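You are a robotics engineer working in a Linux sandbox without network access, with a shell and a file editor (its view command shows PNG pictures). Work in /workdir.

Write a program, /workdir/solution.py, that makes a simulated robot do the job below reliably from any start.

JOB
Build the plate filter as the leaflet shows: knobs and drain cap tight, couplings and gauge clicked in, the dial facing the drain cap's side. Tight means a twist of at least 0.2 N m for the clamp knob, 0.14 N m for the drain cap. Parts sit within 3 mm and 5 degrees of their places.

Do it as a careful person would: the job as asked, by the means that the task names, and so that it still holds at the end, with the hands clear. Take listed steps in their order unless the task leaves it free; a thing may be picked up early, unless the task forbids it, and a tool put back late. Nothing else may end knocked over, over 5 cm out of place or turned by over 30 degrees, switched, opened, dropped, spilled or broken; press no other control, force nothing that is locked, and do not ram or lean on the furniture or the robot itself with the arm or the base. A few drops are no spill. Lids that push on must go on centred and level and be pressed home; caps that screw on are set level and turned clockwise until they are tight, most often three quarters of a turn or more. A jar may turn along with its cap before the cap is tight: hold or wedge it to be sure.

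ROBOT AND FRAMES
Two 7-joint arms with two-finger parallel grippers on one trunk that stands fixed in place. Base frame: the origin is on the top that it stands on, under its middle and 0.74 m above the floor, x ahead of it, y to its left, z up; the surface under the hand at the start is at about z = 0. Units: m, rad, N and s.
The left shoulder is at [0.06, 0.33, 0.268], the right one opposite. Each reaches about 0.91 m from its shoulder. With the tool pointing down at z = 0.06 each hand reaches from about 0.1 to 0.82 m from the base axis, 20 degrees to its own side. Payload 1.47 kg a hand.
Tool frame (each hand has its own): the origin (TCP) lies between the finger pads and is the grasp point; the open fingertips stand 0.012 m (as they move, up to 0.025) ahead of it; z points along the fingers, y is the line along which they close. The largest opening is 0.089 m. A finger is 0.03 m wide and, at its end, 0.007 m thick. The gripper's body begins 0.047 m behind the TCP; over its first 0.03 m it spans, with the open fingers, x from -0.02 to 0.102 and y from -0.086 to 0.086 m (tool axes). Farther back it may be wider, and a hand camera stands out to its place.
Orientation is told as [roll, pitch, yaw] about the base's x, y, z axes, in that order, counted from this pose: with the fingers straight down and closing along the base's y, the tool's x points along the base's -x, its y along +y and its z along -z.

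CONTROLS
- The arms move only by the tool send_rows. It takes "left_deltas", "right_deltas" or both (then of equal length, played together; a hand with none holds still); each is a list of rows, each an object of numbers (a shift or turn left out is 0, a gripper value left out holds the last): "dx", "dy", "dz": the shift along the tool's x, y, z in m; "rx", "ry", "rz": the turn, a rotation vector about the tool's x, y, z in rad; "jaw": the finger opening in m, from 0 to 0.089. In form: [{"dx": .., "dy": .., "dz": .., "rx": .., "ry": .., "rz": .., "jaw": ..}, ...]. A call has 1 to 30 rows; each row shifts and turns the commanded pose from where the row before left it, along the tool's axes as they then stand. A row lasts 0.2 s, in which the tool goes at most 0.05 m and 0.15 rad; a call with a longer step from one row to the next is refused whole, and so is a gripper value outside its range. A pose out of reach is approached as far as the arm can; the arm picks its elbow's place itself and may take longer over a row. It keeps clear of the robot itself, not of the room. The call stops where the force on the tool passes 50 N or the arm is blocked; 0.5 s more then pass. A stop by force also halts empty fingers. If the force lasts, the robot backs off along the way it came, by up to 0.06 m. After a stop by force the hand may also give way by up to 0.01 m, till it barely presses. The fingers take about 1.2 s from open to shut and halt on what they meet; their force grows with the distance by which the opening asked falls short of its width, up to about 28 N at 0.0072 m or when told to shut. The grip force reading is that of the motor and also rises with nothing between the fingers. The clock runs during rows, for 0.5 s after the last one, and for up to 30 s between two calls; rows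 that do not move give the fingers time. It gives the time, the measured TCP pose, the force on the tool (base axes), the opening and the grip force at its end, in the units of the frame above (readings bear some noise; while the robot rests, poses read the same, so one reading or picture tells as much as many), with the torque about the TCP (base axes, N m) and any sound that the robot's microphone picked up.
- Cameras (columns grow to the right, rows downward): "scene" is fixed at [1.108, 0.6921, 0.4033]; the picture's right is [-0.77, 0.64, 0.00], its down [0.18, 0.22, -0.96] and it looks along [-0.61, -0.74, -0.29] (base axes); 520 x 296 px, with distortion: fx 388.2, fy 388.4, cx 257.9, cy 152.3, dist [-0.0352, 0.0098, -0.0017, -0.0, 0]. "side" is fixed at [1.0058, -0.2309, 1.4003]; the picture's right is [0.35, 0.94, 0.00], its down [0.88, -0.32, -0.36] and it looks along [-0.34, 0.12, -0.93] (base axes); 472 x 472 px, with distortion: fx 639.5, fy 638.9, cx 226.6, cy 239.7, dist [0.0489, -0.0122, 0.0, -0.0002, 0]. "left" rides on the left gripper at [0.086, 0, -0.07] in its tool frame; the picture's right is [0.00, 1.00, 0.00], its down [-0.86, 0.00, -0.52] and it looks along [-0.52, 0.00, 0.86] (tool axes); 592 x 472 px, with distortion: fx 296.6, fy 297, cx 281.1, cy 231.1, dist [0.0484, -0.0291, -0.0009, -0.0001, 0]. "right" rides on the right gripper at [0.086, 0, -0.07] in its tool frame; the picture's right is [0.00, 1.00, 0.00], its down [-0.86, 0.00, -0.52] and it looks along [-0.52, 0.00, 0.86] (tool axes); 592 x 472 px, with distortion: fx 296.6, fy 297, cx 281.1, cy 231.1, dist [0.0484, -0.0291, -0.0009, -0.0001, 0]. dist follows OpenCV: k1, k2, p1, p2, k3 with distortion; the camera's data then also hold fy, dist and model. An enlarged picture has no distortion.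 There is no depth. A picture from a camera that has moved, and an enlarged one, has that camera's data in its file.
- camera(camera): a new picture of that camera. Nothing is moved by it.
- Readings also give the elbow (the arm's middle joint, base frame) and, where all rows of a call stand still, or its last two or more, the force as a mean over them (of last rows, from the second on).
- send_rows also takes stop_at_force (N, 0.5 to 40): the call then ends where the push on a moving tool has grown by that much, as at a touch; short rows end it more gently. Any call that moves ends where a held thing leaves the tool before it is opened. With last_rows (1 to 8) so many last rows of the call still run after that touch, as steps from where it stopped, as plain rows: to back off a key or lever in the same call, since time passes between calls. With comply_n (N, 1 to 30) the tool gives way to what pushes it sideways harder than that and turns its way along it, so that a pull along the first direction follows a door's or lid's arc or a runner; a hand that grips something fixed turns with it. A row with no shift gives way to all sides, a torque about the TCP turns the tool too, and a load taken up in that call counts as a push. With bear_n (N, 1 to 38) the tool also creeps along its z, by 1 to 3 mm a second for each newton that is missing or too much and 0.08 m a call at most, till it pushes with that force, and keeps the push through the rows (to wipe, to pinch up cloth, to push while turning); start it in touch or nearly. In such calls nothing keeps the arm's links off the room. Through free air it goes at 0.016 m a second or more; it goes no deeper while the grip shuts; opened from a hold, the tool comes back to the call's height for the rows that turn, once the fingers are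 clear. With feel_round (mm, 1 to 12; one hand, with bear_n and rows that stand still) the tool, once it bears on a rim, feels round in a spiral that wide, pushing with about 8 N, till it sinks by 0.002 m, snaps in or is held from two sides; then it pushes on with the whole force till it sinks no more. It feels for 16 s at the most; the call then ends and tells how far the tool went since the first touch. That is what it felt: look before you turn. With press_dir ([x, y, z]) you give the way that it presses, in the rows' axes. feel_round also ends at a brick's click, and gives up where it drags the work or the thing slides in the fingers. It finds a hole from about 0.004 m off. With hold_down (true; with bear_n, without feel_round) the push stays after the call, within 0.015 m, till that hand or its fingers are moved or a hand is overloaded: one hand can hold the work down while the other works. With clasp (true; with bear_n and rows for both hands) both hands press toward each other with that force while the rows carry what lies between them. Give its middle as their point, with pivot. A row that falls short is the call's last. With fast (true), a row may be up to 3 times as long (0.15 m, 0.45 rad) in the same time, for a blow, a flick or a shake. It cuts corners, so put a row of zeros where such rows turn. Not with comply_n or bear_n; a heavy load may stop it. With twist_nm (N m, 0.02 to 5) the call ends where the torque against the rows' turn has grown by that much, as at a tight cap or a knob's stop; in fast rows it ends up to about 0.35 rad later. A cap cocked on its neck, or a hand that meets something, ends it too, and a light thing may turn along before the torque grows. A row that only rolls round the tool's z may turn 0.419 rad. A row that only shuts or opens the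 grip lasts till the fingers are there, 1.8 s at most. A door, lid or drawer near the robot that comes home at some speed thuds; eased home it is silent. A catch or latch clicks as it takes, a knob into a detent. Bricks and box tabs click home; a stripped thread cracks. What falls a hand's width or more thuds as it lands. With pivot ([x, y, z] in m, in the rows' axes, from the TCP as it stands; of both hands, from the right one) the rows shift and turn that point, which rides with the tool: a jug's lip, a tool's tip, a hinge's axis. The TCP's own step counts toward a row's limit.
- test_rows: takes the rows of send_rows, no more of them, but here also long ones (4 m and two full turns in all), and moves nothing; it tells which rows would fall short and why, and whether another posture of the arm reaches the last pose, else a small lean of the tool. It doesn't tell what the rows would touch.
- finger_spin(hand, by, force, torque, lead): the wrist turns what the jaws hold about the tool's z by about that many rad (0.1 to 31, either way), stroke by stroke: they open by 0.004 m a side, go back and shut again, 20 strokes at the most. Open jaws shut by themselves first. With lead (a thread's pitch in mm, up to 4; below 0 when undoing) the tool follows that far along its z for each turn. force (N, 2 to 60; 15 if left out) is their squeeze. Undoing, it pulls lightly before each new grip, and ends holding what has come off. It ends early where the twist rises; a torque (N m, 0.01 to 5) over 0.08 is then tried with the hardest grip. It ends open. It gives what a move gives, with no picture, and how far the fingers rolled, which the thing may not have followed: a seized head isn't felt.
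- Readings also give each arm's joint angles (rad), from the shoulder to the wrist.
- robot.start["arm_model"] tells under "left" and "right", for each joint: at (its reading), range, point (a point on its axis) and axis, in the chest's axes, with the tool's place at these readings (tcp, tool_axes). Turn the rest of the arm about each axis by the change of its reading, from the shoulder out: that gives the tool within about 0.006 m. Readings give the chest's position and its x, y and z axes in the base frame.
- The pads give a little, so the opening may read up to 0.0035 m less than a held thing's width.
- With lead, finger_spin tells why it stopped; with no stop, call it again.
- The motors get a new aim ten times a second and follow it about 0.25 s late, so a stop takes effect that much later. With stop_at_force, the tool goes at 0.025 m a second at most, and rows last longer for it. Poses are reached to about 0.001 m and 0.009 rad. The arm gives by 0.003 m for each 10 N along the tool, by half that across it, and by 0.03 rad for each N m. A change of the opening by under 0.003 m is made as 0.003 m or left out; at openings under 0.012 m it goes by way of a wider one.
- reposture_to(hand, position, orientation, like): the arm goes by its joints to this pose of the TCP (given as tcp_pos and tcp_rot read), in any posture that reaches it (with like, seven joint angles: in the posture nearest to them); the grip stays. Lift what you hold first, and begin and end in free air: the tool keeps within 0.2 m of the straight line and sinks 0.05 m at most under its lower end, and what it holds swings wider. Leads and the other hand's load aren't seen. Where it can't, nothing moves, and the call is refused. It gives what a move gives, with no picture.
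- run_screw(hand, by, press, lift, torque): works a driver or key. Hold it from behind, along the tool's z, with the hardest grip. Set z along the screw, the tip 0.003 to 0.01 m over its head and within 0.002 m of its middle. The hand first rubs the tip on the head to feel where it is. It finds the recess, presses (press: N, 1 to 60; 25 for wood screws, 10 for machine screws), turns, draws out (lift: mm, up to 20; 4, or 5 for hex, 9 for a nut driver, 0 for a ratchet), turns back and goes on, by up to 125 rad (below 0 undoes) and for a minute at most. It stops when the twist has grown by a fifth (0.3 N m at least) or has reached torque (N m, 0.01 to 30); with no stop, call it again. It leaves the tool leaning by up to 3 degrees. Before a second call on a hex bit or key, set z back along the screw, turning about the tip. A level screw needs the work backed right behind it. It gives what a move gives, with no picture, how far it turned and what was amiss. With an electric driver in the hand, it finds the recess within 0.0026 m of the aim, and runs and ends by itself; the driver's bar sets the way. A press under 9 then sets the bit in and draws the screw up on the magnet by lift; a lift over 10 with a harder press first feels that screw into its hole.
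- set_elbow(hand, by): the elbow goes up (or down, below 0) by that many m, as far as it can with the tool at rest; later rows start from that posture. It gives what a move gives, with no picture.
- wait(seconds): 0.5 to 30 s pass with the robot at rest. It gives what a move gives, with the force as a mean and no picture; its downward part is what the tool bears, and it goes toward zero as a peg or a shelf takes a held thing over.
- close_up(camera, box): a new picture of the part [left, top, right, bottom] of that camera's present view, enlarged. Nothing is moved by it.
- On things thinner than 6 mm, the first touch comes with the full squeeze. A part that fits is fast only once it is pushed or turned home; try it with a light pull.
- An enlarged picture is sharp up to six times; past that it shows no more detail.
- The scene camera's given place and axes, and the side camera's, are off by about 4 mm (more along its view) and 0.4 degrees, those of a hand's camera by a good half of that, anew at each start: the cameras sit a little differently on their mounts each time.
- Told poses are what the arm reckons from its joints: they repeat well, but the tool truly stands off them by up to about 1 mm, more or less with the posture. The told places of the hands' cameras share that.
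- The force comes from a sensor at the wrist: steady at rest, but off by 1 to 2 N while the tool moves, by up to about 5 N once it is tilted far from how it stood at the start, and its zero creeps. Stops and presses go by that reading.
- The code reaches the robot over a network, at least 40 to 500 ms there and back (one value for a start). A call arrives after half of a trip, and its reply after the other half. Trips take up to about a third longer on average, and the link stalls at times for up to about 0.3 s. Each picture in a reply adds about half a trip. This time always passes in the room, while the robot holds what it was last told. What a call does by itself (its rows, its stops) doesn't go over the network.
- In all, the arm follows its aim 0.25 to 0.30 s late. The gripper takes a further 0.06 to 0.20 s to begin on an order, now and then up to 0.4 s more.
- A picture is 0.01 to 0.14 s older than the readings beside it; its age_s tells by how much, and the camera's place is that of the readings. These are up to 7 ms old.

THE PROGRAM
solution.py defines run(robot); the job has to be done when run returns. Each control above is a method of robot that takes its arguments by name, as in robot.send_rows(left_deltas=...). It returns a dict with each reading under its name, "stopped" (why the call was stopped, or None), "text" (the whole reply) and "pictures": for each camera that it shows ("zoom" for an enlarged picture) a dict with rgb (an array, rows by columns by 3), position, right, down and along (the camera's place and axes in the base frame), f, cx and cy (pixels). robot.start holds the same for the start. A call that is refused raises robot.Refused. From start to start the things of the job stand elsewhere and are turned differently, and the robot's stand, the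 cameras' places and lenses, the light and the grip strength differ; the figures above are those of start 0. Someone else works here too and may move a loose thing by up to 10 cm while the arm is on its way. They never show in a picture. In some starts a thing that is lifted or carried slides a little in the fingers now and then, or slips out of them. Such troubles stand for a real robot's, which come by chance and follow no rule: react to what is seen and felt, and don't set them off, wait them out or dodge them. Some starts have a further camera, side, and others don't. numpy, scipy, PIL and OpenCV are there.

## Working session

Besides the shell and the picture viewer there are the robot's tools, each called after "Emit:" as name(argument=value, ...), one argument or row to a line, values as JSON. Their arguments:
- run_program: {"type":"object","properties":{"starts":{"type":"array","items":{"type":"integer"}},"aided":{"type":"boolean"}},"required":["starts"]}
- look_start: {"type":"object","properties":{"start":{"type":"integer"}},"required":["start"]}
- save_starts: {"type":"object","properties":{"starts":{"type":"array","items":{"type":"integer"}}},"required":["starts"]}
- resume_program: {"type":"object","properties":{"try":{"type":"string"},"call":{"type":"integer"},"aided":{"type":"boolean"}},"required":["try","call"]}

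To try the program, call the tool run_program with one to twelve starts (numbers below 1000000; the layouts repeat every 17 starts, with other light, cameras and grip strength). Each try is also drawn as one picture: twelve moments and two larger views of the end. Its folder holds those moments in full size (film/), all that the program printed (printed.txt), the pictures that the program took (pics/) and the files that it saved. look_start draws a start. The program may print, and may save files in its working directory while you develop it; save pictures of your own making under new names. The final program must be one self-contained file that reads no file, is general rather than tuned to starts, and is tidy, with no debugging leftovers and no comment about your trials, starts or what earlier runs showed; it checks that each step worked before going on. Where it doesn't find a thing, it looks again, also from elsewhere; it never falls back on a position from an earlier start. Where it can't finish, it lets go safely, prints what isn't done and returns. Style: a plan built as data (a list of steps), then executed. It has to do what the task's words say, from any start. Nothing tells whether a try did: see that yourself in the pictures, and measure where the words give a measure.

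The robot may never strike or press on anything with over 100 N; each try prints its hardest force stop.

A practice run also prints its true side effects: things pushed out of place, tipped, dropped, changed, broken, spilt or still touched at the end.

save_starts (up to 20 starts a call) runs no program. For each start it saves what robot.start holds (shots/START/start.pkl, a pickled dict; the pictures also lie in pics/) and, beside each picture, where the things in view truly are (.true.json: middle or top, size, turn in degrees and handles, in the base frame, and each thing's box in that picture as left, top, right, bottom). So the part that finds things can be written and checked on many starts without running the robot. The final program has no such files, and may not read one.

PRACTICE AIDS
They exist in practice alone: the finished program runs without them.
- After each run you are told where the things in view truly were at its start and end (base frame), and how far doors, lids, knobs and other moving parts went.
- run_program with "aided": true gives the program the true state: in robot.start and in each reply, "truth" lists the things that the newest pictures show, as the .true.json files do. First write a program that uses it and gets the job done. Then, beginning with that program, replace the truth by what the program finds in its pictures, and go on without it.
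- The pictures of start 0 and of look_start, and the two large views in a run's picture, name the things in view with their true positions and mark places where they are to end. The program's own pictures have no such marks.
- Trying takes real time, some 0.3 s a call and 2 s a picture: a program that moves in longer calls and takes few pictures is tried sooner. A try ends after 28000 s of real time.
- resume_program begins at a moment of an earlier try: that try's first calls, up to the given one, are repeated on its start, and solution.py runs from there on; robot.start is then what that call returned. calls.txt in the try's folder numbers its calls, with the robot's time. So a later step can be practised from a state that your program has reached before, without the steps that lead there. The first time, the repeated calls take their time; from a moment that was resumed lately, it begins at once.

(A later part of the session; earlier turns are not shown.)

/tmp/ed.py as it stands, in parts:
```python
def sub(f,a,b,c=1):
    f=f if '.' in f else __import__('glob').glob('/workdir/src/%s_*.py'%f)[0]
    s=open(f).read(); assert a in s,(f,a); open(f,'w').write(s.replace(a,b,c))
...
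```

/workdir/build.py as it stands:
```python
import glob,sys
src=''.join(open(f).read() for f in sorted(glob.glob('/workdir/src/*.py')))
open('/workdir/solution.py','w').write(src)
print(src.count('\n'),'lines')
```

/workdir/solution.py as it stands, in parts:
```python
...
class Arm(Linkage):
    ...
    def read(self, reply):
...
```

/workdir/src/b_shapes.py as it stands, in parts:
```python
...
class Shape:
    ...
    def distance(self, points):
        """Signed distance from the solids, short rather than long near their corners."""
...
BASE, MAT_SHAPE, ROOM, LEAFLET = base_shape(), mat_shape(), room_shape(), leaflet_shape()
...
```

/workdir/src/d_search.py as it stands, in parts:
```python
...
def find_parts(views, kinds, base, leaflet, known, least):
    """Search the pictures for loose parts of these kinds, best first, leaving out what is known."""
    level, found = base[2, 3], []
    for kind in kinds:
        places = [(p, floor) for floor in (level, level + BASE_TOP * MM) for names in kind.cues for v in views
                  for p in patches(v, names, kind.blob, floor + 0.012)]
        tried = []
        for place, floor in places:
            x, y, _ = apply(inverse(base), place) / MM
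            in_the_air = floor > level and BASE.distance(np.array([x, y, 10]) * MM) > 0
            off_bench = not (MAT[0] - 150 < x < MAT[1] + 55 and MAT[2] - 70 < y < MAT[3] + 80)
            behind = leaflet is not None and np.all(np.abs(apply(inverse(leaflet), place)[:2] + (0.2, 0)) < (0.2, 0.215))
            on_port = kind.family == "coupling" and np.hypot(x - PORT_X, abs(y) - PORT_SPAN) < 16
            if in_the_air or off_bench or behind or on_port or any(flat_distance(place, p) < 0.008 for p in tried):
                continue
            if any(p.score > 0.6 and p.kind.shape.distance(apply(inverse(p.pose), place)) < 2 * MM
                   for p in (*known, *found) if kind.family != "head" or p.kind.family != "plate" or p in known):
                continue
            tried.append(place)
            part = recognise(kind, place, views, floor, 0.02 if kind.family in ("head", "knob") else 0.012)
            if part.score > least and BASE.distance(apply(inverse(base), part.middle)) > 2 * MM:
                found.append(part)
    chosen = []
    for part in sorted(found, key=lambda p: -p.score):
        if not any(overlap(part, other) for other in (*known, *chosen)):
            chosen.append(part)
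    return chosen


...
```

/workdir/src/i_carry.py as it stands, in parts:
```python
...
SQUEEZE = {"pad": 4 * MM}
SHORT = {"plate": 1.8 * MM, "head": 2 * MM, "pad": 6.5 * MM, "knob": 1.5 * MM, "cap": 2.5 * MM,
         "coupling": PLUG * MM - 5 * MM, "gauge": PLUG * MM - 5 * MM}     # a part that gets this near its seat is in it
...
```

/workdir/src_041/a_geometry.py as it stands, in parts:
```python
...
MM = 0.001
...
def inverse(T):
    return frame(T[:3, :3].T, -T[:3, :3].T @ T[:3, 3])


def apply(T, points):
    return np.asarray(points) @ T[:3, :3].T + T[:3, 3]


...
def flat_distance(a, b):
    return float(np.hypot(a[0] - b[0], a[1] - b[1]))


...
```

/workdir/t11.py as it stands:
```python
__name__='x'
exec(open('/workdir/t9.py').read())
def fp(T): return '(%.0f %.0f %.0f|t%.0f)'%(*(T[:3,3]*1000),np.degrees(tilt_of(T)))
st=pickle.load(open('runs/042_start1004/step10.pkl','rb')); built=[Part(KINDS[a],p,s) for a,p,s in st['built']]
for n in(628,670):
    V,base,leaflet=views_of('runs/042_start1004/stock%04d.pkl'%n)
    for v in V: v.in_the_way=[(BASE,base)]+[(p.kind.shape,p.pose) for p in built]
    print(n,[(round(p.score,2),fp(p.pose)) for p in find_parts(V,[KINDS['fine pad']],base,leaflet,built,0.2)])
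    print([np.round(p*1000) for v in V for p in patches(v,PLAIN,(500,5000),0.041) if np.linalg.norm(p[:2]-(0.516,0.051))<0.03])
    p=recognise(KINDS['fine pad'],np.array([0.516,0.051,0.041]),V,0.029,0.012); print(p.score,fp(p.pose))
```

```bash
cd /workdir; cat src/g_bench.py
```

```text
# ---------------------------------------------------------------- the bench: what is where, and getting about

CLEARANCE = 12 * MM
STANDING = np.array([1.5 * MM, 1.5 * MM, 0.4 * MM, 0.001, 0.001, 0.02])
SURE, LIKELY = 0.5, 0.38      # scores of a fit


def overhead(yaw, lean=0.35):
    """The tool's axes with its camera toward a heading; the default lean makes the camera look straight down."""
    return tool_axes(yaw, lean * np.cross(-Z, heading(yaw)))


def eye_of(tool):
    return apply(tool, CAMERA)


class Bench:
    def __init__(self, robot):
        self.arms = [Arm(robot, "left"), Arm(robot, "right")]
        self.base = self.mat = self.leaflet = None
        self.loose, self.built, self.mistakes, self.lost = [], [], [], []

    def things(self, without=None):
        parts = [(p.kind.shape, p.pose) for p in self.loose + self.built if p is not without]
        return [(BASE, self.base), *parts]

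    def clutter(self, without=None):
        boards = [self.leaflet] if self.leaflet is not None else [self.mat @ at(-140, y) for y in (-200, 200)]
        room = [(ROOM, self.mat), (MAT_SHAPE, self.mat)] + [(LEAFLET, board @ LEAFLET_LEAN) for board in boards]
        return Clutter(room + self.things(without))

    def set_base(self, pose):
        """Take note of where the base stands now; what is built on it goes along."""
        level = frame(axes_from(Z, pose[:3, 1]), (*pose[:2, 3], self.mat[2, 3]))
        for part in self.built:
            part.pose = level @ inverse(self.base) @ part.pose
        self.base = level

    def built_at(self, kind, seat):
        """The part that has been put in a seat, if any."""
        place, within = apply(self.base, seat[:3, 3]), (0.01 if kind.family in ("plate", "pad") else 0.02)
        return next((p for p in self.built if p.kind is kind and np.linalg.norm(p.pose[:3, 3] - place) < within), None)

    # ---- moving

    def park(self, arm):
        if not arm.parked():
            self.travel(arm, arm.parking, OPEN)

    def go(self, arm, goal, jaw=None, then=()):
        """Up, across and down to a pose, ready for the poses to follow, with the other arm out of the way."""
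        for each in self.arms:
            if each is not arm:
                self.park(each)
        self.travel(arm, goal, jaw, then)

    def travel(self, arm, goal, jaw, then=()):
        clutter, opening = self.clutter(), max(arm.opening, jaw or 0)
        for height in np.arange(0.06, 0.42, 0.02):
            a, b = (raised(pose, max(height - pose[2, 3], 0)) for pose in (arm.aim, goal))
            if all(clutter.gaps(arm, pose, opening, arm.load)[0] > CLEARANCE for pose in [a, *arm.between(a, b, 0.015, 0.15)]):
                break
        if jaw is not None and jaw > arm.opening and apart(a, arm.aim)[0] > 0.01:
            arm.move(a)
        if apart(arm.aim, goal)[0] > 0.06 or apart(arm.aim, goal)[1] > 0.4:
            if not arm.can_follow([a, b, goal]):
                arm.move(raised(a, max(0.3 - a[2, 3], 0)))
                a = b = raised(b, max(0.25 - b[2, 3], 0))
                if trouble := trouble_with(arm.reposture, b):
                    arm.shunned.append(goal)
                    raise trouble
        if arm.roam([a, b, goal], jaw, then) and not arm.is_at(goal):
            arm.move(goal)
        if not arm.is_at(goal):
            arm.shunned.append(goal)
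            raise Trouble(f"the {arm.side} hand did not get to where it was sent")

    # ---- looking

    def viewpoints(self, arm, point, distance, near, without=None, leans=(0.35, 0, -0.3)):
        """Clear poses from which an arm's camera sees a point, those most like another pose first."""
        clutter, hiding, yaw = self.clutter(), self.clutter(without), yaw_and_lean(near[:3, :3])[0]
        poses = [looking_at(point, overhead(yaw + spin, lean), distance + farther)
                 for spin in spread(12) for lean in leans for farther in (0, 0.06)]
        costs = [arm.strain(pose) + 0.3 * abs(arm.roll_at(pose) - arm.roll_at(near)) + 0.4 * apart(pose, near)[1]
                 + 5 * (np.linalg.norm(eye_of(pose) - point) - distance) for pose in poses]
        for k in np.argsort(costs):
            if np.isfinite(costs[k]) and clutter.gaps(arm, poses[k], OPEN, arm.load)[0] > CLEARANCE + 3 * MM:
                if hiding.in_sight(point, eye_of(poses[k])):
                    yield poses[k]

    def look_from(self, arm, pose, point, radius, without=None, jaw=OPEN):
        self.go(arm, pose, jaw)
        view = arm.look(point, radius)
        view.in_the_way = self.things(without)
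        return view

    def look_twice(self, arm, point, radius, near, without=None, distance=0.17, jaw=OPEN):
        """Pictures of a place from two sides; the hand ends up turned much like a given pose."""
        poses = self.viewpoints(arm, point, distance, near, without)
        last = next(poses, None)
        if last is None:
            raise Trouble("no view of the place")
        aside = itertools.islice((p for p in poses if angle_between(eye_of(p) - point, eye_of(last) - point) > 0.45), 4)
        first = sorted(aside, key=lambda pose: abs(arm.roll_at(pose) - arm.roll))[:1]
        return [self.look_from(arm, pose, point, radius, without, jaw) for pose in (*first, last)]

    def nearest_arm(self, point):
        return min(self.arms, key=lambda arm: flat_distance(arm.shoulder, point))

    def arm_for(self, point):
        """The arm that is at a place already, or else the nearest."""
        return next((arm for arm in self.arms if flat_distance(arm.pose[:3, 3], point) < 0.12), self.nearest_arm(point))

    # ---- finding the base and the parts

    def locate_base(self):
        arm, other = self.arms
        for each in self.arms:
            each.move(raised(each.aim, max(0.33 - each.aim[2, 3], 0)), jaw=OPEN)
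        other.roam([other.parking])
        height, width = arm.lens["rgb"].shape[:2]
        for x, y, yaw in ((0.53, 0.03, 0), (0.5, 0.03, -0.8), (0.45, -0.12, -0.4), (0.55, 0.2, 0), (0.4, 0.1, 0.5)):
            arm.roam([looking_at(np.array([x, y, 0]), overhead(yaw), 0.41)])
            views = [arm.picture([0.15 * width, 0, 0.85 * width, 0.7 * height]), *arm.panorama()]
            base, score = find_base(views)
            if score > SURE:
                self.base = self.mat = frame(axes_from(Z, base[:3, 1]), (*base[:2, 3], MAT_THICKNESS * MM))
                return
        raise Trouble("the base is not to be seen")

    def recover_base(self, arm):
        """Find the base afresh, from farther off. Gives how it has moved."""
        before, middle = self.base, apply(self.base, (0.03, 0, 0.04))
        views = self.look_twice(arm, middle, 0.17, arm.pose, distance=0.28, jaw=None)
        for view in views:
            view.in_the_way = arm.carried(view.tool)
        fits = []
        for guess in (pose for pose in (before, find_base(views)[0]) if pose is not None):
            for view in views:
                view.in_the_way = arm.carried(view.tool) + [(p.kind.shape, guess @ inverse(before) @ p.pose) for p in self.built]
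            fits.append(fit(BASE, guess, views, STANDING * (4, 4, 1, 1, 1, 3)))
        base, score = max(fits, key=lambda f: f[1])
        if score < LIKELY:
            raise Trouble("the base is not to be seen")
        self.set_base(base)
        return self.base @ inverse(before)

    def calibrate(self, arm):
        """Learn how a hand's camera sits on its mount, from pictures taken all round that have the base now left, now right."""
        middle = apply(self.base, (0.02, 0, 0.04))
        ahead = np.arctan2(*(middle - arm.shoulder)[1::-1])
        looks = ((-2.0, 0.3, 0.11), (-1.2, 0, 0.11), (-0.4, 0.65, -0.11), (0.4, 0.35, 0.11), (1.2, 0, -0.11), (2.0, 0.45, -0.11))
        poses = [looking_at(middle, overhead(ahead + spin, lean), 0.27) @ frame(p=Y * aside) for spin, lean, aside in looks]
        views = [self.look_from(arm, pose, middle, 0.115) for pose in poses[::-1 if arm.roll > 0 else 1] if arm.strain(pose) < 2]
        if len(views) < 3:
            raise Trouble(f"the {arm.side} camera can't get round the base")
        for view in views:
            view.in_the_way = []
        trials = []
        for spin, shift in ((0, 0), (-0.012, 0), (0.012, 0), (0, 2.5 * MM), (0, -2.5 * MM)):
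            for view in views:
                view.camera = view.told
            base, score = fit(BASE, shifted(spun(self.base, spin), X * shift), views, STANDING, COARSE, calibrate=True)
            trials.append((score, base, inverse(views[0].told) @ views[0].camera))
        score, base, mount_error = max(trials, key=lambda trial: trial[0])
        if score < SURE:
            raise Trouble(f"the {arm.side} camera gives no clear picture of the base")
        arm.mount_error, arm.gains = mount_error, mat_gains(views, self.mat)
        self.set_base(base)
        self.mat = self.base

    def scan(self, arm, height=0.36, offset=0.0):
        """Pictures of an arm's side of the bench, taken from straight above."""
        places = [apply(self.mat, (0.03 + offset, y + offset, 0)) for y in np.linspace(-0.37, 0.41, 7)]
        views = []
        for place in sorted((p for p in places if self.nearest_arm(p) is arm), key=lambda p: arm.sign * p[1]):
            poses = [looking_at(place, overhead(yaw), height) for yaw in (-np.pi / 2, np.pi / 2)]
            pose = min(poses, key=lambda p: arm.strain(p) + 0.3 * abs(arm.roll_at(p) - arm.roll))
            self.go(arm, raised(pose, max(0.05 - self.clutter().gaps(arm, pose, OPEN)[0] - 0.02, 0) * 3), OPEN)
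            views += arm.panorama()
        return views

    def survey(self):
        self.locate_base()
        views = []
        for arm in self.arms:
            self.calibrate(arm)
            views += self.scan(arm)
        self.leaflet = find_leaflet(views, self.mat)
        for arm in self.arms if self.leaflet is not None else ():
            arm.edge = apply(self.leaflet @ LEAFLET_LEAN, LEAFLET_EDGE)
        self.take_stock(views)
        if self.missing():
            self.take_stock([view for arm in self.arms[::-1] for view in self.scan(arm, 0.3, 0.04)])

    def missing(self):
        return [kind for kind in KINDS.values() if sum(p.kind is kind for p in self.loose + self.built) < kind.count]

    def take_stock(self, views, least=0.42):
        """Look in these pictures for the parts whose places aren't known; a fit has to score at least so much."""
        for view in views:
            view.in_the_way = [(BASE, self.base)] + [(p.kind.shape, p.pose) for p in self.built]
        for part in find_parts(views, self.missing(), self.base, self.leaflet, self.loose + self.built, least):
            doubted = any(p.kind is part.kind and flat_distance(p.middle, part.middle) < 0.01 and part.score < p.score + 0.1
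                          for p in self.mistakes)
            if part.kind in self.missing() and not doubted:
                self.loose.append(part)

    def search_round(self, place):
        """Look for what is missing about the place where it was last known to be."""
        arm, place = self.nearest_arm(place), np.array([*place[:2], self.mat[2, 3]])
        views, eyes = [], []
        for pose in self.viewpoints(arm, place + Z * 0.05, 0.27, arm.pose):
            if all(np.linalg.norm(eye_of(pose) - eye) > 0.13 for eye in eyes):
                self.go(arm, pose, OPEN)
                views += arm.panorama()
                eyes.append(eye_of(pose))
            if len(eyes) == 3:
                break
        self.take_stock(views)

    def stock_of(self, kind):
        """The loose parts of a kind, after a search for any that are lost."""
        while self.lost:
            self.search_round(self.lost.pop())
        for height, offset, least in ((0.33, 0.0, 0.38), (0.27, -0.04, 0.3)):
            if not any(p.kind is kind for p in self.loose):
                self.take_stock([view for arm in self.arms for view in self.scan(arm, height, offset)], least)
                self.mistakes.clear()
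        parts = [p for p in self.loose if p.kind is kind]
        if not parts:
            raise Hopeless(f"no {kind.name} is to be seen")
        return parts

    def examine(self, arm, part, near, jaw):
        """Measure a loose part from close by. Gives False, and forgets it, if it isn't there."""
        kind = part.kind
        views = self.look_twice(arm, part.middle, kind.shape.reach + 0.02, near, part, jaw=jaw)
        level = apply(part.pose, kind.shape.skin)[:, 2].min()
        guesses = (part.pose, recognise(kind, part.middle, views, level, 0.014).pose)
        seen = polished(max((measure(kind, guess, views) for guess in guesses), key=lambda p: p.score), views)
        if seen.score < LIKELY:
            self.loose.remove(part)
            self.mistakes.append(part)
            self.lost.append(part.middle)
            return False
        part.pose, part.score = levelled(seen.pose), seen.score
        afloat, = self.clutter(part).distance(part.pose[None, :3, 3])
        if kind.family == "pad" and abs(afloat) < 2.5 * MM:      # it lies on something that is known
            part.pose = levelled(raised(part.pose, -afloat), 0.11)
        return True
```

```bash
cd /workdir; cat ed.py; cat t9.py; python - <<'E'
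from ed import *
sub('i','SHORT = {"plate": 1.8 * MM, "head": 2 * MM,','SHORT = {"plate": 3 * MM, "head": 3 * MM,')
sub('d','any(flat_distance(place, p) < 0.008 for p in tried)','any(np.linalg.norm(place - p) < 0.008 for p in tried)')
E
python build.py; time python t11.py
```

```text
def sub(f,a,b,c=1):
    f=f if '.' in f else __import__('glob').glob('/workdir/src/%s_*.py'%f)[0]
    s=open(f).read(); assert a in s,(f,a); open(f,'w').write(s.replace(a,b,c))
def between(f,a,b,new):
    f=f if '.' in f else __import__('glob').glob('/workdir/src/%s_*.py'%f)[0]
    s=open(f).read(); i=s.index(a); j=s.index(b,i) if b else len(s); open(f,'w').write(s[:i]+new+s[j:])
exec(open('/workdir/ds.py').read())
def views_of(f):
    vs,base,leaflet=pickle.load(open(f,'rb')); out=[]
    for d in vs:
        v=View.__new__(View); vars(v).update(d); v.tones=cv2.GaussianBlur(np.sqrt(v.rgb.astype(np.float32)+4),(0,0),0.9); out.append(v)
    return out,base,leaflet
if __name__=='__main__':
    V,base,leaflet=views_of('runs/042_start1004/stock0503.pkl'); ims=[]
    for v in V:
        px=v.project(np.array([0.516,0.051,0.034]))[0]
        if (px>20).all() and px[0]<570 and px[1]<450 and len(ims)<12:
            m=colour_mask(v,('white',))*255; m2=colour_mask(v,LIGHT)*128
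            slope=np.sqrt(sum(cv2.Sobel(v.tones,cv2.CV_32F,*d,scale=1/8)**2 for d in((1,0),(0,1))).sum(2))
            m3=(colour_mask(v,LIGHT)&(slope<0.3))*255
            ims+=[v.rgb,np.dstack([np.maximum(m,m2)]*3),np.dstack([m3]*3).astype(np.uint8)]
            print(colour_features(balanced(v)[int(px[1]),int(px[0])]))
    sheet(ims,'v/b.png',3,0.7)
2270 lines
628 [(0.28, '(287 -178 6|t8)'), (0.26, '(286 33 13|t5)'), (0.24, '(451 -249 14|t5)')]
[array([516.,  53.,  41.]), array([516.,  53.,  41.]), array([516.,  50.,  41.]), array([518.,  50.,  41.])]
0.7345386945504951 (516 51 26|t2)
670 [(0.89, '(516 51 30|t2)'), (0.28, '(286 -151 8|t2)'), (0.26, '(318 -515 8|t6)'), (0.25, '(289 -10 14|t6)'), (0.24, '(284 -178 -3|t4)'), (0.24, '(411 -229 11|t8)'), (0.23, '(288 33 15|t6)')]
[array([515.,  52.,  41.]), array([506.,  52.,  41.]), array([519.,  53.,  41.]), array([520.,  53.,  41.])]
0.8885327194517395 (516 51 29|t2)
real	0m3.859s
user	0m3.836s
sys	0m0.260s
```

```bash
cd /workdir; python - <<'E'
from ed import *
sub('d','''            if part.score > least and BASE.distance(apply(inverse(base), part.middle)) > 2 * MM:
''','''            sunk = BASE.distance(apply(inverse(base), part.middle)) < (-MM if kind.family == "pad" else 2 * MM)
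            if part.score > least and not sunk:
''')
E
python build.py; time python t11.py; cat t6.py; cat src/c_fit.py
```

```text
2271 lines
628 [(0.75, '(516 51 26|t2)'), (0.28, '(287 -178 6|t8)'), (0.26, '(286 33 13|t5)'), (0.25, '(476 31 27|t9)'), (0.24, '(451 -249 14|t5)')]
[array([516.,  53.,  41.]), array([516.,  53.,  41.]), array([516.,  50.,  41.]), array([518.,  50.,  41.])]
0.7345386945504951 (516 51 26|t2)
670 [(0.89, '(516 51 30|t2)'), (0.28, '(286 -151 8|t2)'), (0.27, '(483 31 24|t4)'), (0.26, '(318 -515 8|t6)'), (0.25, '(289 -10 14|t6)'), (0.24, '(284 -178 -3|t4)'), (0.24, '(411 -229 11|t8)'), (0.23, '(288 33 15|t6)')]
[array([515.,  52.,  41.]), array([506.,  52.,  41.]), array([519.,  53.,  41.]), array([520.,  53.,  41.])]
0.8885327194517395 (516 51 29|t2)
exec(open('/workdir/ds.py').read())
def fp(T): return '(%.2f %.2f %.2f|t%.2f y%.2f)'%(*(T[:3,3]*1000),np.degrees(tilt_of(T)),np.degrees(np.arctan2(T[1,1],T[0,1]))-90)
P='/workdir/runs/041_start1009/pics/%03d_zoom.png'
base,s=find_base([view_of(P%n) for n in(12,13,14)]); base=frame(axes_from(Z,base[:3,1]),(*base[:2,3],0.008))
for ns in((22,26,32,37,42,50),(79,87,97,102,106,111)):
    views=[view_of(P%n) for n in ns]; tr=[]
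    for spin, shift in ((0, 0), (-0.012, 0), (0.012, 0), (0, 2.5 * MM), (0, -2.5 * MM)):
        for view in views: view.camera = view.told
        b, score = fit(BASE, shifted(spun(base, spin), X * shift), views, STANDING, COARSE, calibrate=True)
        tr.append((score,b,inverse(views[0].told)@views[0].camera))
    score,base,mount=max(tr,key=lambda t:t[0]); print(score,fp(base),mount[:3,3]*1000,np.degrees(rotvec_of(mount[:3,:3])))
gains=mat_gains(views,base)

ims=[]
for a in(265,306,346):
    v=view_of(P%a,mount); v.opening=0.056
    g=GRIPS['plate'][0]; guess=v.tool@inverse(g.tool); R=[]
    for dz in(-4,-2,0,2):
      for dy in(-3,-1.5,0,1.5):
        pose,sc=fit(PLATE,shifted(guess,np.array([0,dy,dz])*MM),[v],IN_HAND*2,COARSE[1:],axes_from(guess[:3,2],v.tool[:3,1])); R.append((sc,dz,dy,pose))
    R.sort(key=lambda r:-r[0]); print(a,'guess',fp(guess))
    for r in R[:3]: print('   %.2f'%r[0],r[1:3],fp(r[3]))
    ims.append(draw(v,[(PLATE,R[0][3])]))
sheet(ims[:2],'v/b.png',2,1.3)


# ---------------------------------------------------------------- fitting shapes to pictures

def fingertip(opening):
    """How far the fingertips stand ahead of the TCP at this opening."""
    return float(np.sqrt(0.0547 ** 2 - (opening / 2 - 0.0095) ** 2)) - 0.0294


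def finger_boxes(opening):
    """The fingers and their links as (middle, half size) in the tool frame."""
    tip, w = fingertip(opening), opening / 2
    spans = [((-0.015, w, tip - 0.04), (0.015, w + 0.007, tip)),
             ((-0.009, w, tip - 0.04), (0.009, w + 0.013, tip - 0.007)),
             ((-0.014, w, -0.05), (0.014, w + 0.02, tip - 0.035)),
             ((-0.007, w, -0.08), (0.007, w + 0.046, tip - 0.05))]
    return [((np.add(lo, hi) / 2) * (1, side, 1), np.subtract(hi, lo) / 2) for lo, hi in spans for side in (-1, 1)]


def camera_pose(picture):
    axes = np.column_stack([picture["right"], picture["down"], picture["along"]])
    return frame(Rotation.from_matrix(axes).as_matrix(), picture["position"])


class View:
    """An undistorted picture of a hand camera, with the hand's pose and opening when it was taken."""

    def __init__(self, picture, mount_error, tool, opening, gains=1.0):
        self.rgb = np.asarray(picture["rgb"])
        self.f, self.centre = picture["f"], np.array([picture["cx"], picture["cy"]])
        self.told = camera_pose(picture)
        self.camera = self.told @ mount_error
        self.tool, self.opening = tool, opening
        self.tones = cv2.GaussianBlur(np.sqrt(self.rgb.astype(np.float32) + 4), (0, 0), 0.9)
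        self.in_the_way, self.gains, self.labels, self.maps = [], gains, None, None

    @property
    def eye(self):
        return self.camera[:3, 3]

    def project(self, points):
        q = apply(inverse(self.camera), points)
        depth = np.maximum(q[..., 2], 1e-3)
        return self.f * q[..., :2] / depth[..., None] + self.centre, depth

    def on_level(self, pixels, height):
        """Where the rays of these pixels meet a level plane."""
        q = (np.asarray(pixels, float) - self.centre) / self.f
        rays = np.concatenate([q, np.ones_like(q[..., :1])], axis=-1) @ self.camera[:3, :3].T
        return self.eye + rays * ((height - self.eye[2]) / np.minimum(rays[..., 2:], -1e-3))

    def shows(self, points):
        """Which points lie in the picture, hidden neither by a finger nor by a known thing."""
        pixels, _ = self.project(points)
        seen = np.all((pixels > 3) & (pixels < np.array(self.rgb.shape[1::-1]) - 4), axis=1)
        to_tool = inverse(self.tool)
        eye = apply(to_tool, self.eye)
        rays = apply(to_tool, points) - eye + 1e-9
        for middle, half in finger_boxes(self.opening + 2 * MM):
            half = half + (MM, 0, MM)
            a, b = (middle - half - eye) / rays, (middle + half - eye) / rays
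            near, far = np.minimum(a, b).max(axis=1), np.maximum(a, b).min(axis=1)
            seen &= ~((near < far) & (near < 1))
        for shape, pose in self.in_the_way:
            q, e = apply(inverse(pose), points), apply(inverse(pose), self.eye)
            way = unit(e - q)
            nearest = np.maximum(np.sum((shape.middle - q) * way, axis=1), 0)
            close = seen & (np.linalg.norm(q + way * nearest[:, None] - shape.middle, axis=1) < shape.reach)
            steps = np.maximum(nearest[close, None] + np.arange(-shape.reach, shape.reach, 4 * MM), 2.5 * MM)
            seen[close] = np.all(shape.distance(q[close, None] + way[close, None] * steps[..., None]) > 0.3 * MM, axis=1)
        return seen

    def sample(self, image, pixels):
        pixels = pixels.astype(np.float32)
        return cv2.remap(image, pixels[..., 0], pixels[..., 1], cv2.INTER_LINEAR, borderMode=cv2.BORDER_REPLICATE)


class EdgeMatch:
    """A shape's visible edge points in one view, each with the picture's edges found across it."""

    PEAKS = 5

    def __init__(self, shape, pose, view, reach):
        self.view = view
        eye = apply(inverse(pose), view.eye)
        points, tangents = shape.edges_from(eye)
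        keep = view.shows(apply(pose, points))
        keep[keep] = ~shape.hides(points[keep], eye)
        self.points = points[keep]
        self.count = len(self.points)
        if not self.count:
            return
        pixels, depth = view.project(apply(pose, self.points))
        along = unit(view.project(apply(pose, self.points + 1e-4 * tangents[keep]))[0] - pixels)
        self.normals = along[:, ::-1] * (1, -1)
        self.pixel_size = depth / view.f
        half = int(np.clip(reach / np.median(self.pixel_size), 5, 70))
        across = pixels[:, None] + np.arange(-half, half + 1)[None, :, None] * self.normals[:, None]
        profile = sum(view.sample(view.tones, across + k * along[:, None]) for k in (-2, -1, 0, 1, 2)) / 5
        slope = np.linalg.norm(profile[:, 2:] - profile[:, :-2], axis=2) / 2
        a, b, c = slope[:, :-2], slope[:, 1:-1], slope[:, 2:]
        peaks = np.where((b >= a) & (b > c), b, 0)
        best = np.argsort(-peaks, axis=1)[:, :self.PEAKS]
        a, b, c, peaks = (np.take_along_axis(m, best, 1) for m in (a, b, c, peaks))
        offsets = best + 2 - half + np.clip((a - c) / np.minimum(2 * (a - 2 * b + c), -1e-6), -0.5, 0.5)
        self.found = np.sum(pixels * self.normals, axis=1)[:, None] + offsets
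        self.strength = peaks ** 2 / (peaks ** 2 + 0.25 ** 2) * (0.6 + 0.4 * peaks / (peaks.max(1, keepdims=True) + 1e-6))

    def pull(self, pose, scale):
        """Per point: how far off the picture's edge is (m), how sure that is, and the way it is measured."""
        world = apply(pose, self.points)
        pixels, _ = self.view.project(world)
        gaps = (self.found - np.sum(pixels * self.normals, axis=1)[:, None]) * self.pixel_size[:, None]
        scale = np.maximum(scale, 0.8 * self.pixel_size)[:, None]
        votes = self.strength * np.exp(-0.5 * (gaps / scale) ** 2)
        total = votes.sum(axis=1)
        slant = -np.sum(self.normals * (pixels - self.view.centre), axis=1) / self.view.f
        way = np.column_stack([self.normals, slant]) @ self.view.camera[:3, :3].T
        return np.sum(votes * gaps, axis=1) / (total + 1e-9), total / (total + 0.2), votes.max(axis=1), world, way


COARSE = (3 * MM, 1.6 * MM, 0.8 * MM, 0.4 * MM, 0.25 * MM)
FINE = COARSE[1:]


def fit(shape, pose, views, slack, scales=COARSE, axes=np.eye(3), calibrate=False):
    """Move a shape's pose till its edges lie on those of the pictures. Gives the pose and a score, 0 to 1.

    slack holds how far the first guess may be off: three shifts and three turns along the axes given.
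    With calibrate, the views' common camera mounting is corrected as well.
    """
    slack = np.concatenate([slack, [4 * MM] * 3, [0.008] * 3] if calibrate else [slack])
    basis = np.kron(np.eye(len(slack) // 3), axes)
    prior, gone, score = basis @ np.diag(slack ** -2.0) @ basis.T, np.zeros(len(slack)), 0.0
    for scale in np.maximum(scales, shape.rough):
        matches = [m for m in (EdgeMatch(shape, pose, v, 3 * scale) for v in views) if m.count]
        if sum(m.count for m in matches) < 15:
            return pose, 0.0
        for _ in range(5):
            middle = apply(pose, shape.middle)
            normal, push, support = prior, -prior @ gone, []
            for m in matches:
                gap, weight, vote, world, way = m.pull(pose, scale)
                J = [way, np.cross(world - middle, way)]
                if calibrate:
                    camera = m.view.camera[:3, :3]
                    J += [-way @ camera, -np.cross(world - m.view.eye, way) @ camera]
                J = np.hstack(J)
                weight = weight / (2.5 * scale) ** 2
                normal = normal + J.T @ (J * weight[:, None])
                push = push + J.T @ (gap * weight)
                support.append(vote)
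            step = np.linalg.solve(normal, push)
            gone += step
            R = turn(step[3:6])
            pose = frame(R, middle + step[:3] - R @ middle) @ pose
            if calibrate:
                for view in views:
                    view.camera = view.camera @ frame(turn(step[9:]), step[6:9])
            score = float(np.concatenate(support).mean())
    return pose, score
real	0m3.650s
user	0m3.784s
sys	0m0.172s
```

```bash
cd /workdir; cat src/j_fasten.py src/k_plan.py
```

```text
# ---------------------------------------------------------------- screwing down and pressing home

PITCH = 1.25 * MM
KNOB_TWIST, CAP_TWIST = 0.36, 0.26      # N m, with a margin over what counts as tight
KNOB_GRIP = GRIPS["knob"][0]
FLAT = np.pi / 3


def roll(arm, angle, step=0.349, **options):
    """Turn the hand about its own z. Gives False if the twist ended that early."""
    count = int(np.ceil(abs(angle) / step - 1e-6))
    aim = spun(arm.aim, angle)
    if count and not arm.send([{"rz": angle / count}] * count, **options):
        return False
    if apart(aim, arm.pose)[0] < 1.7 * MM:
        arm.aim = aim
    return True


def upright_on(seat, pose):
    """A pose on a seat's axis, with the height and the turn of another."""
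    return frame(axes_from(Z, pose[:3, 1]), (*seat[:2, 3], pose[2, 3]))


def knob_tool(arm, knob, wanted_roll):
    """The pose that holds a knob across its flats with the wrist rolled no less than wanted, and least so."""
    tools = [spun(knob.pose, spin) @ KNOB_GRIP.tool for spin in SPINS["knob"]]
    return min(tools, key=lambda tool: (arm.roll_at(tool) - wanted_roll) % (2 * np.pi))


def turn_knob(bench, arm, knob, angle, limit, step):
    """Turn a knob clockwise by up to an angle, in one stroke. Gives whether it resisted with the twist given."""
    tool = knob_tool(arm, knob, max(-ROLL_LIMIT, min(-angle / 2 - FLAT / 2, arm.roll - FLAT)))
    if apart(tool, arm.pose)[0] < 4 * MM:
        roll(arm, FLAT * np.round((arm.roll_at(tool) - arm.roll) / FLAT))
        arm.settle(tool)
    else:
        reach_down(bench, arm, tool, KNOB_GRIP.width + WIDE, 0.022)
    zero, before = arm.twist, arm.pose
    arm.set_jaw(KNOB_GRIP.width - 8 * MM)
    if abs(arm.opening - KNOB_GRIP.width) > 3.5 * MM:
        raise Trouble("the fingers missed the knob")
    free = roll(arm, min(angle, ROLL_LIMIT - arm.roll), step, twist_nm=max(limit - (arm.twist - zero), 0.05))
    resisted = not free or arm.twist - zero > 0.8 * limit
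    turned = (yaw_and_lean(before[:3, :3])[0] - yaw_and_lean(arm.pose[:3, :3])[0] + 0.2) % (2 * np.pi) - 0.2
    knob.pose = raised(spun(knob.pose, -turned), -PITCH * turned / (2 * np.pi))
    arm.set_jaw(KNOB_GRIP.width + 10 * MM)
    return resisted


def measure_knob(bench, arm, knob, seat):
    """See how far down a knob is on its rod, and how it is turned."""
    withdraw(arm, KNOB_GRIP.width + WIDE, 0.03)
    confirm_seated(bench, arm, knob, bench.base @ seat)
    knob.pose = upright_on(bench.base @ seat, knob.pose)


def start_knob(bench, kind, seat):
    """Set a knob on its rod and run it down till it is nearly on the head."""
    knob = in_seat(bench, kind, seat)
    if knob is None:
        arm = bring(bench, kind, seat).put.arm
        roll(arm, FLAT * np.floor((ROLL_LIMIT - arm.roll) / FLAT), bear_n=3)
        knob = Part(kind, upright_on(bench.base @ seat, arm.pose @ arm.load.pose))
        knob.pose[2, 3] = (bench.base @ seat)[2, 3] - 0.8 * PITCH
        bench.built.append(knob)
        arm.load = None
        arm.set_jaw(KNOB_GRIP.width + 10 * MM)
    else:
        arm = bench.nearest_arm(knob.middle)
    goal = bench.base[2, 3] + (HEAD_SEAT + HEAD_THICKNESS + 0.9) * MM
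    for _ in range(3):
        resisted = False
        while not resisted and knob.pose[2, 3] > goal + 0.15 * MM:
            angle = (knob.pose[2, 3] - goal) / PITCH * 2 * np.pi
            resisted = turn_knob(bench, arm, knob, min(angle, 5 * FLAT), 0.3, 0.349)
        measure_knob(bench, arm, knob, seat)
        if knob.pose[2, 3] < goal + 1.2 * MM:
            return knob
    raise Trouble("the knob does not run down its rod")


def tighten_knobs(bench, kind, seats):
    """Tighten the two knobs by turns, so that the head stays level, till both resist."""
    knobs = [bench.built_at(kind, seat) or start_knob(bench, kind, seat) for seat in seats]
    arm = bench.arm_for(knobs[-1].middle)
    firm = 0
    for knob in itertools.islice(itertools.cycle(knobs[::-1]), 36):
        firm = firm + 1 if turn_knob(bench, arm, knob, 2.1, KNOB_TWIST, 0.15) else 0
        if firm == 3:
            break
    else:
        raise Trouble("the knobs do not get tight")
    for knob, seat in zip(knobs, seats):
        measure_knob(bench, arm, knob, seat)
        if knob.pose[2, 3] > bench.base[2, 3] + (HEAD_SEAT + HEAD_THICKNESS + 2) * MM:
            raise Trouble("a knob is stuck above the head")


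def cap_stroke(bench, cap):
    """The arm and the longest clear run of tool poses, a clockwise turn of the cap, that the stack leaves room for."""
    clutter, best = bench.clutter(cap), (None, [], np.inf)
    for arm, hold in itertools.product(bench.arms, CAP_TURNING_GRIPS):
        run = []
        for spin in np.arange(1.5, -1.51, -0.1):
            tool = frame(bench.base[:3, :3] @ turn(Z * spin), cap.pose[:3, 3]) @ hold.tool
            clear = arm.strain(tool) < 1.3 and clutter.gaps(arm, tool, hold.width + NARROW)[0] > 3 * MM
            run = run + [tool] if clear and (not run or abs(arm.roll_at(tool) - arm.roll_at(run[-1])) < 1) else []
            cost = hold.cost + 8 / max(len(run), 0.1) + max(map(arm.strain, run[::4]), default=0)
            if len(run) > 3 and cost < best[2]:
                best = arm, run, cost
    if best[0] is None:
        raise Trouble("there is no room to turn the drain cap")
    return best[:2]


CAP_TURNING_GRIPS = [grip(25.7, h, lean=lean, camera=camera, cost=0.1 * abs(h - 6) + 0.01 * lean)
                     for lean, h in ((0, 7), (12, 7), (20, 7), (28, 7), (36, 7)) for camera in (0, 180)]


def tighten_cap(bench, kind, seat):
    """Turn the cap down stroke by stroke, with the hand leaning away from the stack, till it resists twice over."""
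    cap, width = seated(bench, kind, seat), CAP_TURNING_GRIPS[0].width
    cap.pose = upright_on(bench.base @ seat, cap.pose)
    arm, run = cap_stroke(bench, cap)
    bench.go(arm, raised(run[0], 0.03), width + WIDE, run[::3])
    change = check_base(bench, arm, cap.middle)
    run = [change @ tool for tool in run]
    reach_down(bench, arm, run[0], width + NARROW, 0.03)
    firm, turned = 0, 0.0
    while firm < 2:
        if turned > 10 * np.pi:
            raise Trouble("the drain cap does not get tight")
        zero = arm.twist
        arm.set_jaw(width - 8 * MM)
        if abs(arm.opening - width) > 3 * MM:
            raise Trouble("the fingers missed the drain cap")
        free = arm.move(*(raised(tool, -MM) for tool in run[1:]), twist_nm=max(CAP_TWIST - (arm.twist - zero), 0.05))
        firm = 0 if free else firm + 1
        arm.set_jaw(width + NARROW)
        reached = min(range(len(run)), key=lambda k: apart(run[k], arm.pose)[1])
        turned += 0.1 * max(reached, 1)
        run = [raised(tool, -0.1 * reached * PITCH / (2 * np.pi)) for tool in run]
        if firm < 2:
            arm.move(*run[reached::-1])
    withdraw(arm, width + NARROW)
    confirm_seated(bench, arm, cap, bench.base @ seat)


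PRESS_FORCE = 46
PRESS_GRIPS = {"coupling": grip(12, 28.2), "gauge": grip(0, 74)}      # fingertips on the collar, astride the barb; on the rim
DIAL_GRIP = grip(18.2, 54, camera=90)


def push_straight(arm, home):
    """Push down, harder step by step, till there is a click, and ease off. Gives whether there was, and how far above home.

    The arm bends sideways and the hand tips under the load, which would jam the part: each step takes that back.
    """
    tip = frame(p=Z * fingertip(arm.opening))
    rest, start, told, zero, lead = arm.pose, arm.pose @ tip, arm.pose, arm.force, 0 * X
    for _ in range(16):
        force, now = arm.force - zero, apply(arm.pose, tip[:3, 3])
        if "snap" in arm.reply["text"] or force[2] > PRESS_FORCE - 2:
            break
        drift = (0.3 * (now - start[:3, 3]) - force * GIVE_ACROSS) * LEVEL
        lead = lead - 0.4 * drift
        goal = frame(home[:3, :3], now + lead - drift - Z * GIVE_DOWN * min(5, PRESS_FORCE - force[2])) @ inverse(tip)
        told = told @ inverse(arm.pose) @ goal
        if not arm.send([row_between(arm.pose, goal)]):
            told = arm.pose
            break
    clicked, height = "snap" in arm.reply["text"], arm.height_over(home)
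    arm.aim = told
    arm.move(raised(rest, 2 * MM), shift=0.02)
    return clicked, height


def press_home(bench, kind, seat):
    """Press a plugged-in part down with the fingertips till it clicks, or is as deep as its seat lets it go."""
    part, grip = seated(bench, kind, seat), PRESS_GRIPS[kind.family]
    hold = hold_from_above(bench, part, grip, spread(12))
    arm, astride = hold.arm, kind.family == "coupling"
    bench.go(arm, raised(hold.tool, 0.03), astride * (grip.width + WIDE))
    if astride:
        check_base(bench, arm, part.middle)
    seat = bench.base @ seat
    home = frame(hold.tool[:3, :3], seat[:3, 3] + Z * grip.tool[2, 3])
    above = raised(home, max(part.pose[2, 3] - seat[2, 3], 0) + 4 * MM)
    reach_down(bench, arm, above, astride * (grip.width + WIDE), 0.024)
    arm.set_jaw(grip.width)
    arm.move(raised(home, -7 * MM), shift=3 * MM, stop_at_force=TOUCH)
    if arm.height_over(home) < -3.5 * MM:
        bench.built.remove(part)
        raise Astray(f"the {kind.name} is not in its socket")
    clicked, depth = push_straight(arm, home)
    withdraw(arm, astride * (grip.width + NARROW))
    part.pose = upright_on(seat, raised(part.pose, seat[2, 3] + depth - part.pose[2, 3]))
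    if not clicked or abs(depth) > 2.5 * MM:
        confirm_seated(bench, arm, part, seat)
        if depth > 1.5 * MM:
            raise Trouble(f"the {kind.name} has not clicked in")


def dial_error(bench, gauge):
    """By how much the dial is turned, anticlockwise, from facing the drain's side."""
    x, y, _ = gauge.pose[:3, 0] @ bench.base[:3, :3]
    return np.arctan2(y, x)


def face_dial(bench, kind, seat):
    """Turn the gauge in its socket till its dial faces the drain's side."""
    for allowed in (0.03, 0.04, 0.05, 0.06):
        fit_part(bench, kind, seat)
        gauge = bench.built_at(kind, seat)
        error = dial_error(bench, gauge)
        if abs(error) < allowed:
            return
        hold = hold_from_above(bench, gauge, DIAL_GRIP, spread(2))
        arm = hold.arm
        reach_down(bench, arm, hold.tool, DIAL_GRIP.width + WIDE)
        arm.set_jaw(DIAL_GRIP.width - 4 * MM)
        before = arm.roll
        roll(arm, np.clip(error, -ROLL_LIMIT - arm.roll, ROLL_LIMIT - arm.roll), 0.1, twist_nm=0.25)
        gauge.pose = spun(gauge.pose, before - arm.roll)
        withdraw(arm, DIAL_GRIP.width + WIDE)
    raise Trouble("the dial won't face the drain cap's side")


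# ---------------------------------------------------------------- the plan

HEAD_SEAT = PEDESTAL_TOP + 5 * LAYER
ATTEMPTS = 6


def seat_at(x, y, z):
    return frame(p=np.array([x, y, z]) * MM)


@dataclass
class Step:
    outcome: str
    action: callable
    part: str = None
    seat: np.ndarray = None

    def do(self, bench):
        self.action(bench, *((KINDS[self.part], self.seat) if self.part else ()))


def make_plan():
    """The leaflet's steps. Seats are told from the base: x toward the drain, y along the rods."""
    plan = [Step("bench surveyed", Bench.survey)]
    layers = (("feed", "coarse"), ("drain", "coarse"), ("feed", "fine"), ("drain", "fine"), ("feed", "fine"))
    for k, (plate, pad) in enumerate(layers):
        height = PEDESTAL_TOP + k * LAYER
        plan += [Step(f"layer {k + 1}: {plate} plate on the rods", fit_part, f"{plate} plate", seat_at(0, 0, height)),
                 Step(f"layer {k + 1}: {pad} pad in its plate", fit_part, f"{pad} pad", seat_at(0, 0, height + PLATE_FLOOR))]
    rods = np.array([seat_at(0, side * ROD_SPAN, ROD_TOP - 2.5) for side in (-1, 1)])
    red, blue = (seat_at(PORT_X, side * PORT_SPAN, PORT_TOP - PLUG) for side in (-1, 1))
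    gauge = seat_at(0, 0, HEAD_SEAT + HEAD_TOP - PLUG)
    return plan + [
        Step("head on the stack", fit_part, "head", seat_at(0, 0, HEAD_SEAT)),
        Step("first knob on its rod", start_knob, "knob", rods[0]),
        Step("second knob on its rod", start_knob, "knob", rods[1]),
        Step("knobs tight", tighten_knobs, "knob", rods),
        Step("drain cap on the drain", fit_part, "drain cap", seat_at(PORT_X, 0, BASE_TOP + 3)),
        Step("drain cap tight", tighten_cap, "drain cap", seat_at(PORT_X, 0, BASE_TOP + 1.5)),
        Step("red coupling in its port", fit_part, "red coupling", red),
        Step("red coupling clicked in", press_home, "red coupling", red),
        Step("blue coupling in its port", fit_part, "blue coupling", blue),
        Step("blue coupling clicked in", press_home, "blue coupling", blue),
        Step("gauge in the head", fit_part, "gauge", gauge),
        Step("dial toward the drain cap's side", face_dial, "gauge", gauge),
        Step("gauge clicked in", press_home, "gauge", gauge),
        Step("dial still toward the drain cap's side", face_dial, "gauge", gauge),
    ]


def execute(bench, step):
    """Do a step, trying again after trouble. Gives whether it is done."""
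    for _ in range(ATTEMPTS):
        trouble = trouble_with(step.do, bench)
        if trouble is None:
            return True
        print(f"{step.outcome}: {trouble}")
        if further := trouble_with(clear_hands, bench, trouble):
            trouble_with(clear_hands, bench, further)
        if isinstance(trouble, Hopeless):
            break
    return False


def run(robot):
    bench, plan = Bench(robot), make_plan()
    done = list(itertools.takewhile(lambda step: execute(bench, step), plan))
    if bench.base is not None:
        for arm in bench.arms:
            trouble_with(bench.park, arm)
    left = [step.outcome for step in plan[len(done):]]
    print("Not done: " + "; ".join(left) if left else "The plate filter is built.")
```

```bash
cd /workdir; python build.py; cp -r src src_044; python -m pyflakes solution.py 2>&1 | head; awk 'length>133' solution.py | head; grep -n -i -E "dbg|debug|pickle|open\(|trial|start[0-9 ]|run 0|imwrite|truth|TODO" solution.py; python - <<'E'
import ast,re
s=open('/workdir/solution.py').read(); t=ast.parse(s)
names=set()
for n in ast.walk(t):
    if isinstance(n,(ast.FunctionDef,ast.ClassDef)): names.add(n.name)
for n in t.body:
    if isinstance(n,ast.Assign):
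        for x in n.targets:
            for y in ast.walk(x):
                if isinstance(y,ast.Name): names.add(y.id)
print([n for n in names if len(re.findall(r'\b'+n+r'\b',s))<2])
E
head -40 solution.py
```

```text
2271 lines
python3.13: No module named pyflakes
756:                trial = fit(BASE, guess, [view], np.array([5 * MM, 5 * MM, 2 * MM, 0.003, 0.003, 0.05]), COARSE[:3])
757:                best = max(best, trial, key=lambda t: t[1])
1471:        trials = []
1476:            trials.append((score, base, inverse(views[0].told) @ views[0].camera))
1477:        score, base, mount_error = max(trials, key=lambda trial: trial[0])
1752:        trial = fit(kind.shape, guess, [view], 2 * slack, COARSE, axes)
1753:        if trial[1] > best[1] + 0.07:
1754:            best = trial
[]
import itertools
from dataclasses import dataclass, replace
from functools import cached_property

import cv2
import numpy as np
from scipy.spatial import KDTree
from scipy.spatial.distance import cdist
from scipy.spatial.transform import Rotation

MM = 0.001
X, Y, Z = np.eye(3)
LEVEL = X + Y


# ---------------------------------------------------------------- geometry

def unit(v):
    return v / np.maximum(np.linalg.norm(v, axis=-1, keepdims=True), 1e-12)


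def turn(rotvec):
    return Rotation.from_rotvec(rotvec).as_matrix()


def rotvec_of(R):
    return Rotation.from_matrix(R).as_rotvec()


def frame(R=np.eye(3), p=(0, 0, 0)):
    T = np.eye(4)
    T[:3, :3], T[:3, 3] = R, p
    return T


def shifted(T, by):
    return frame(T[:3, :3], T[:3, 3] + by)


def raised(T, by):
```

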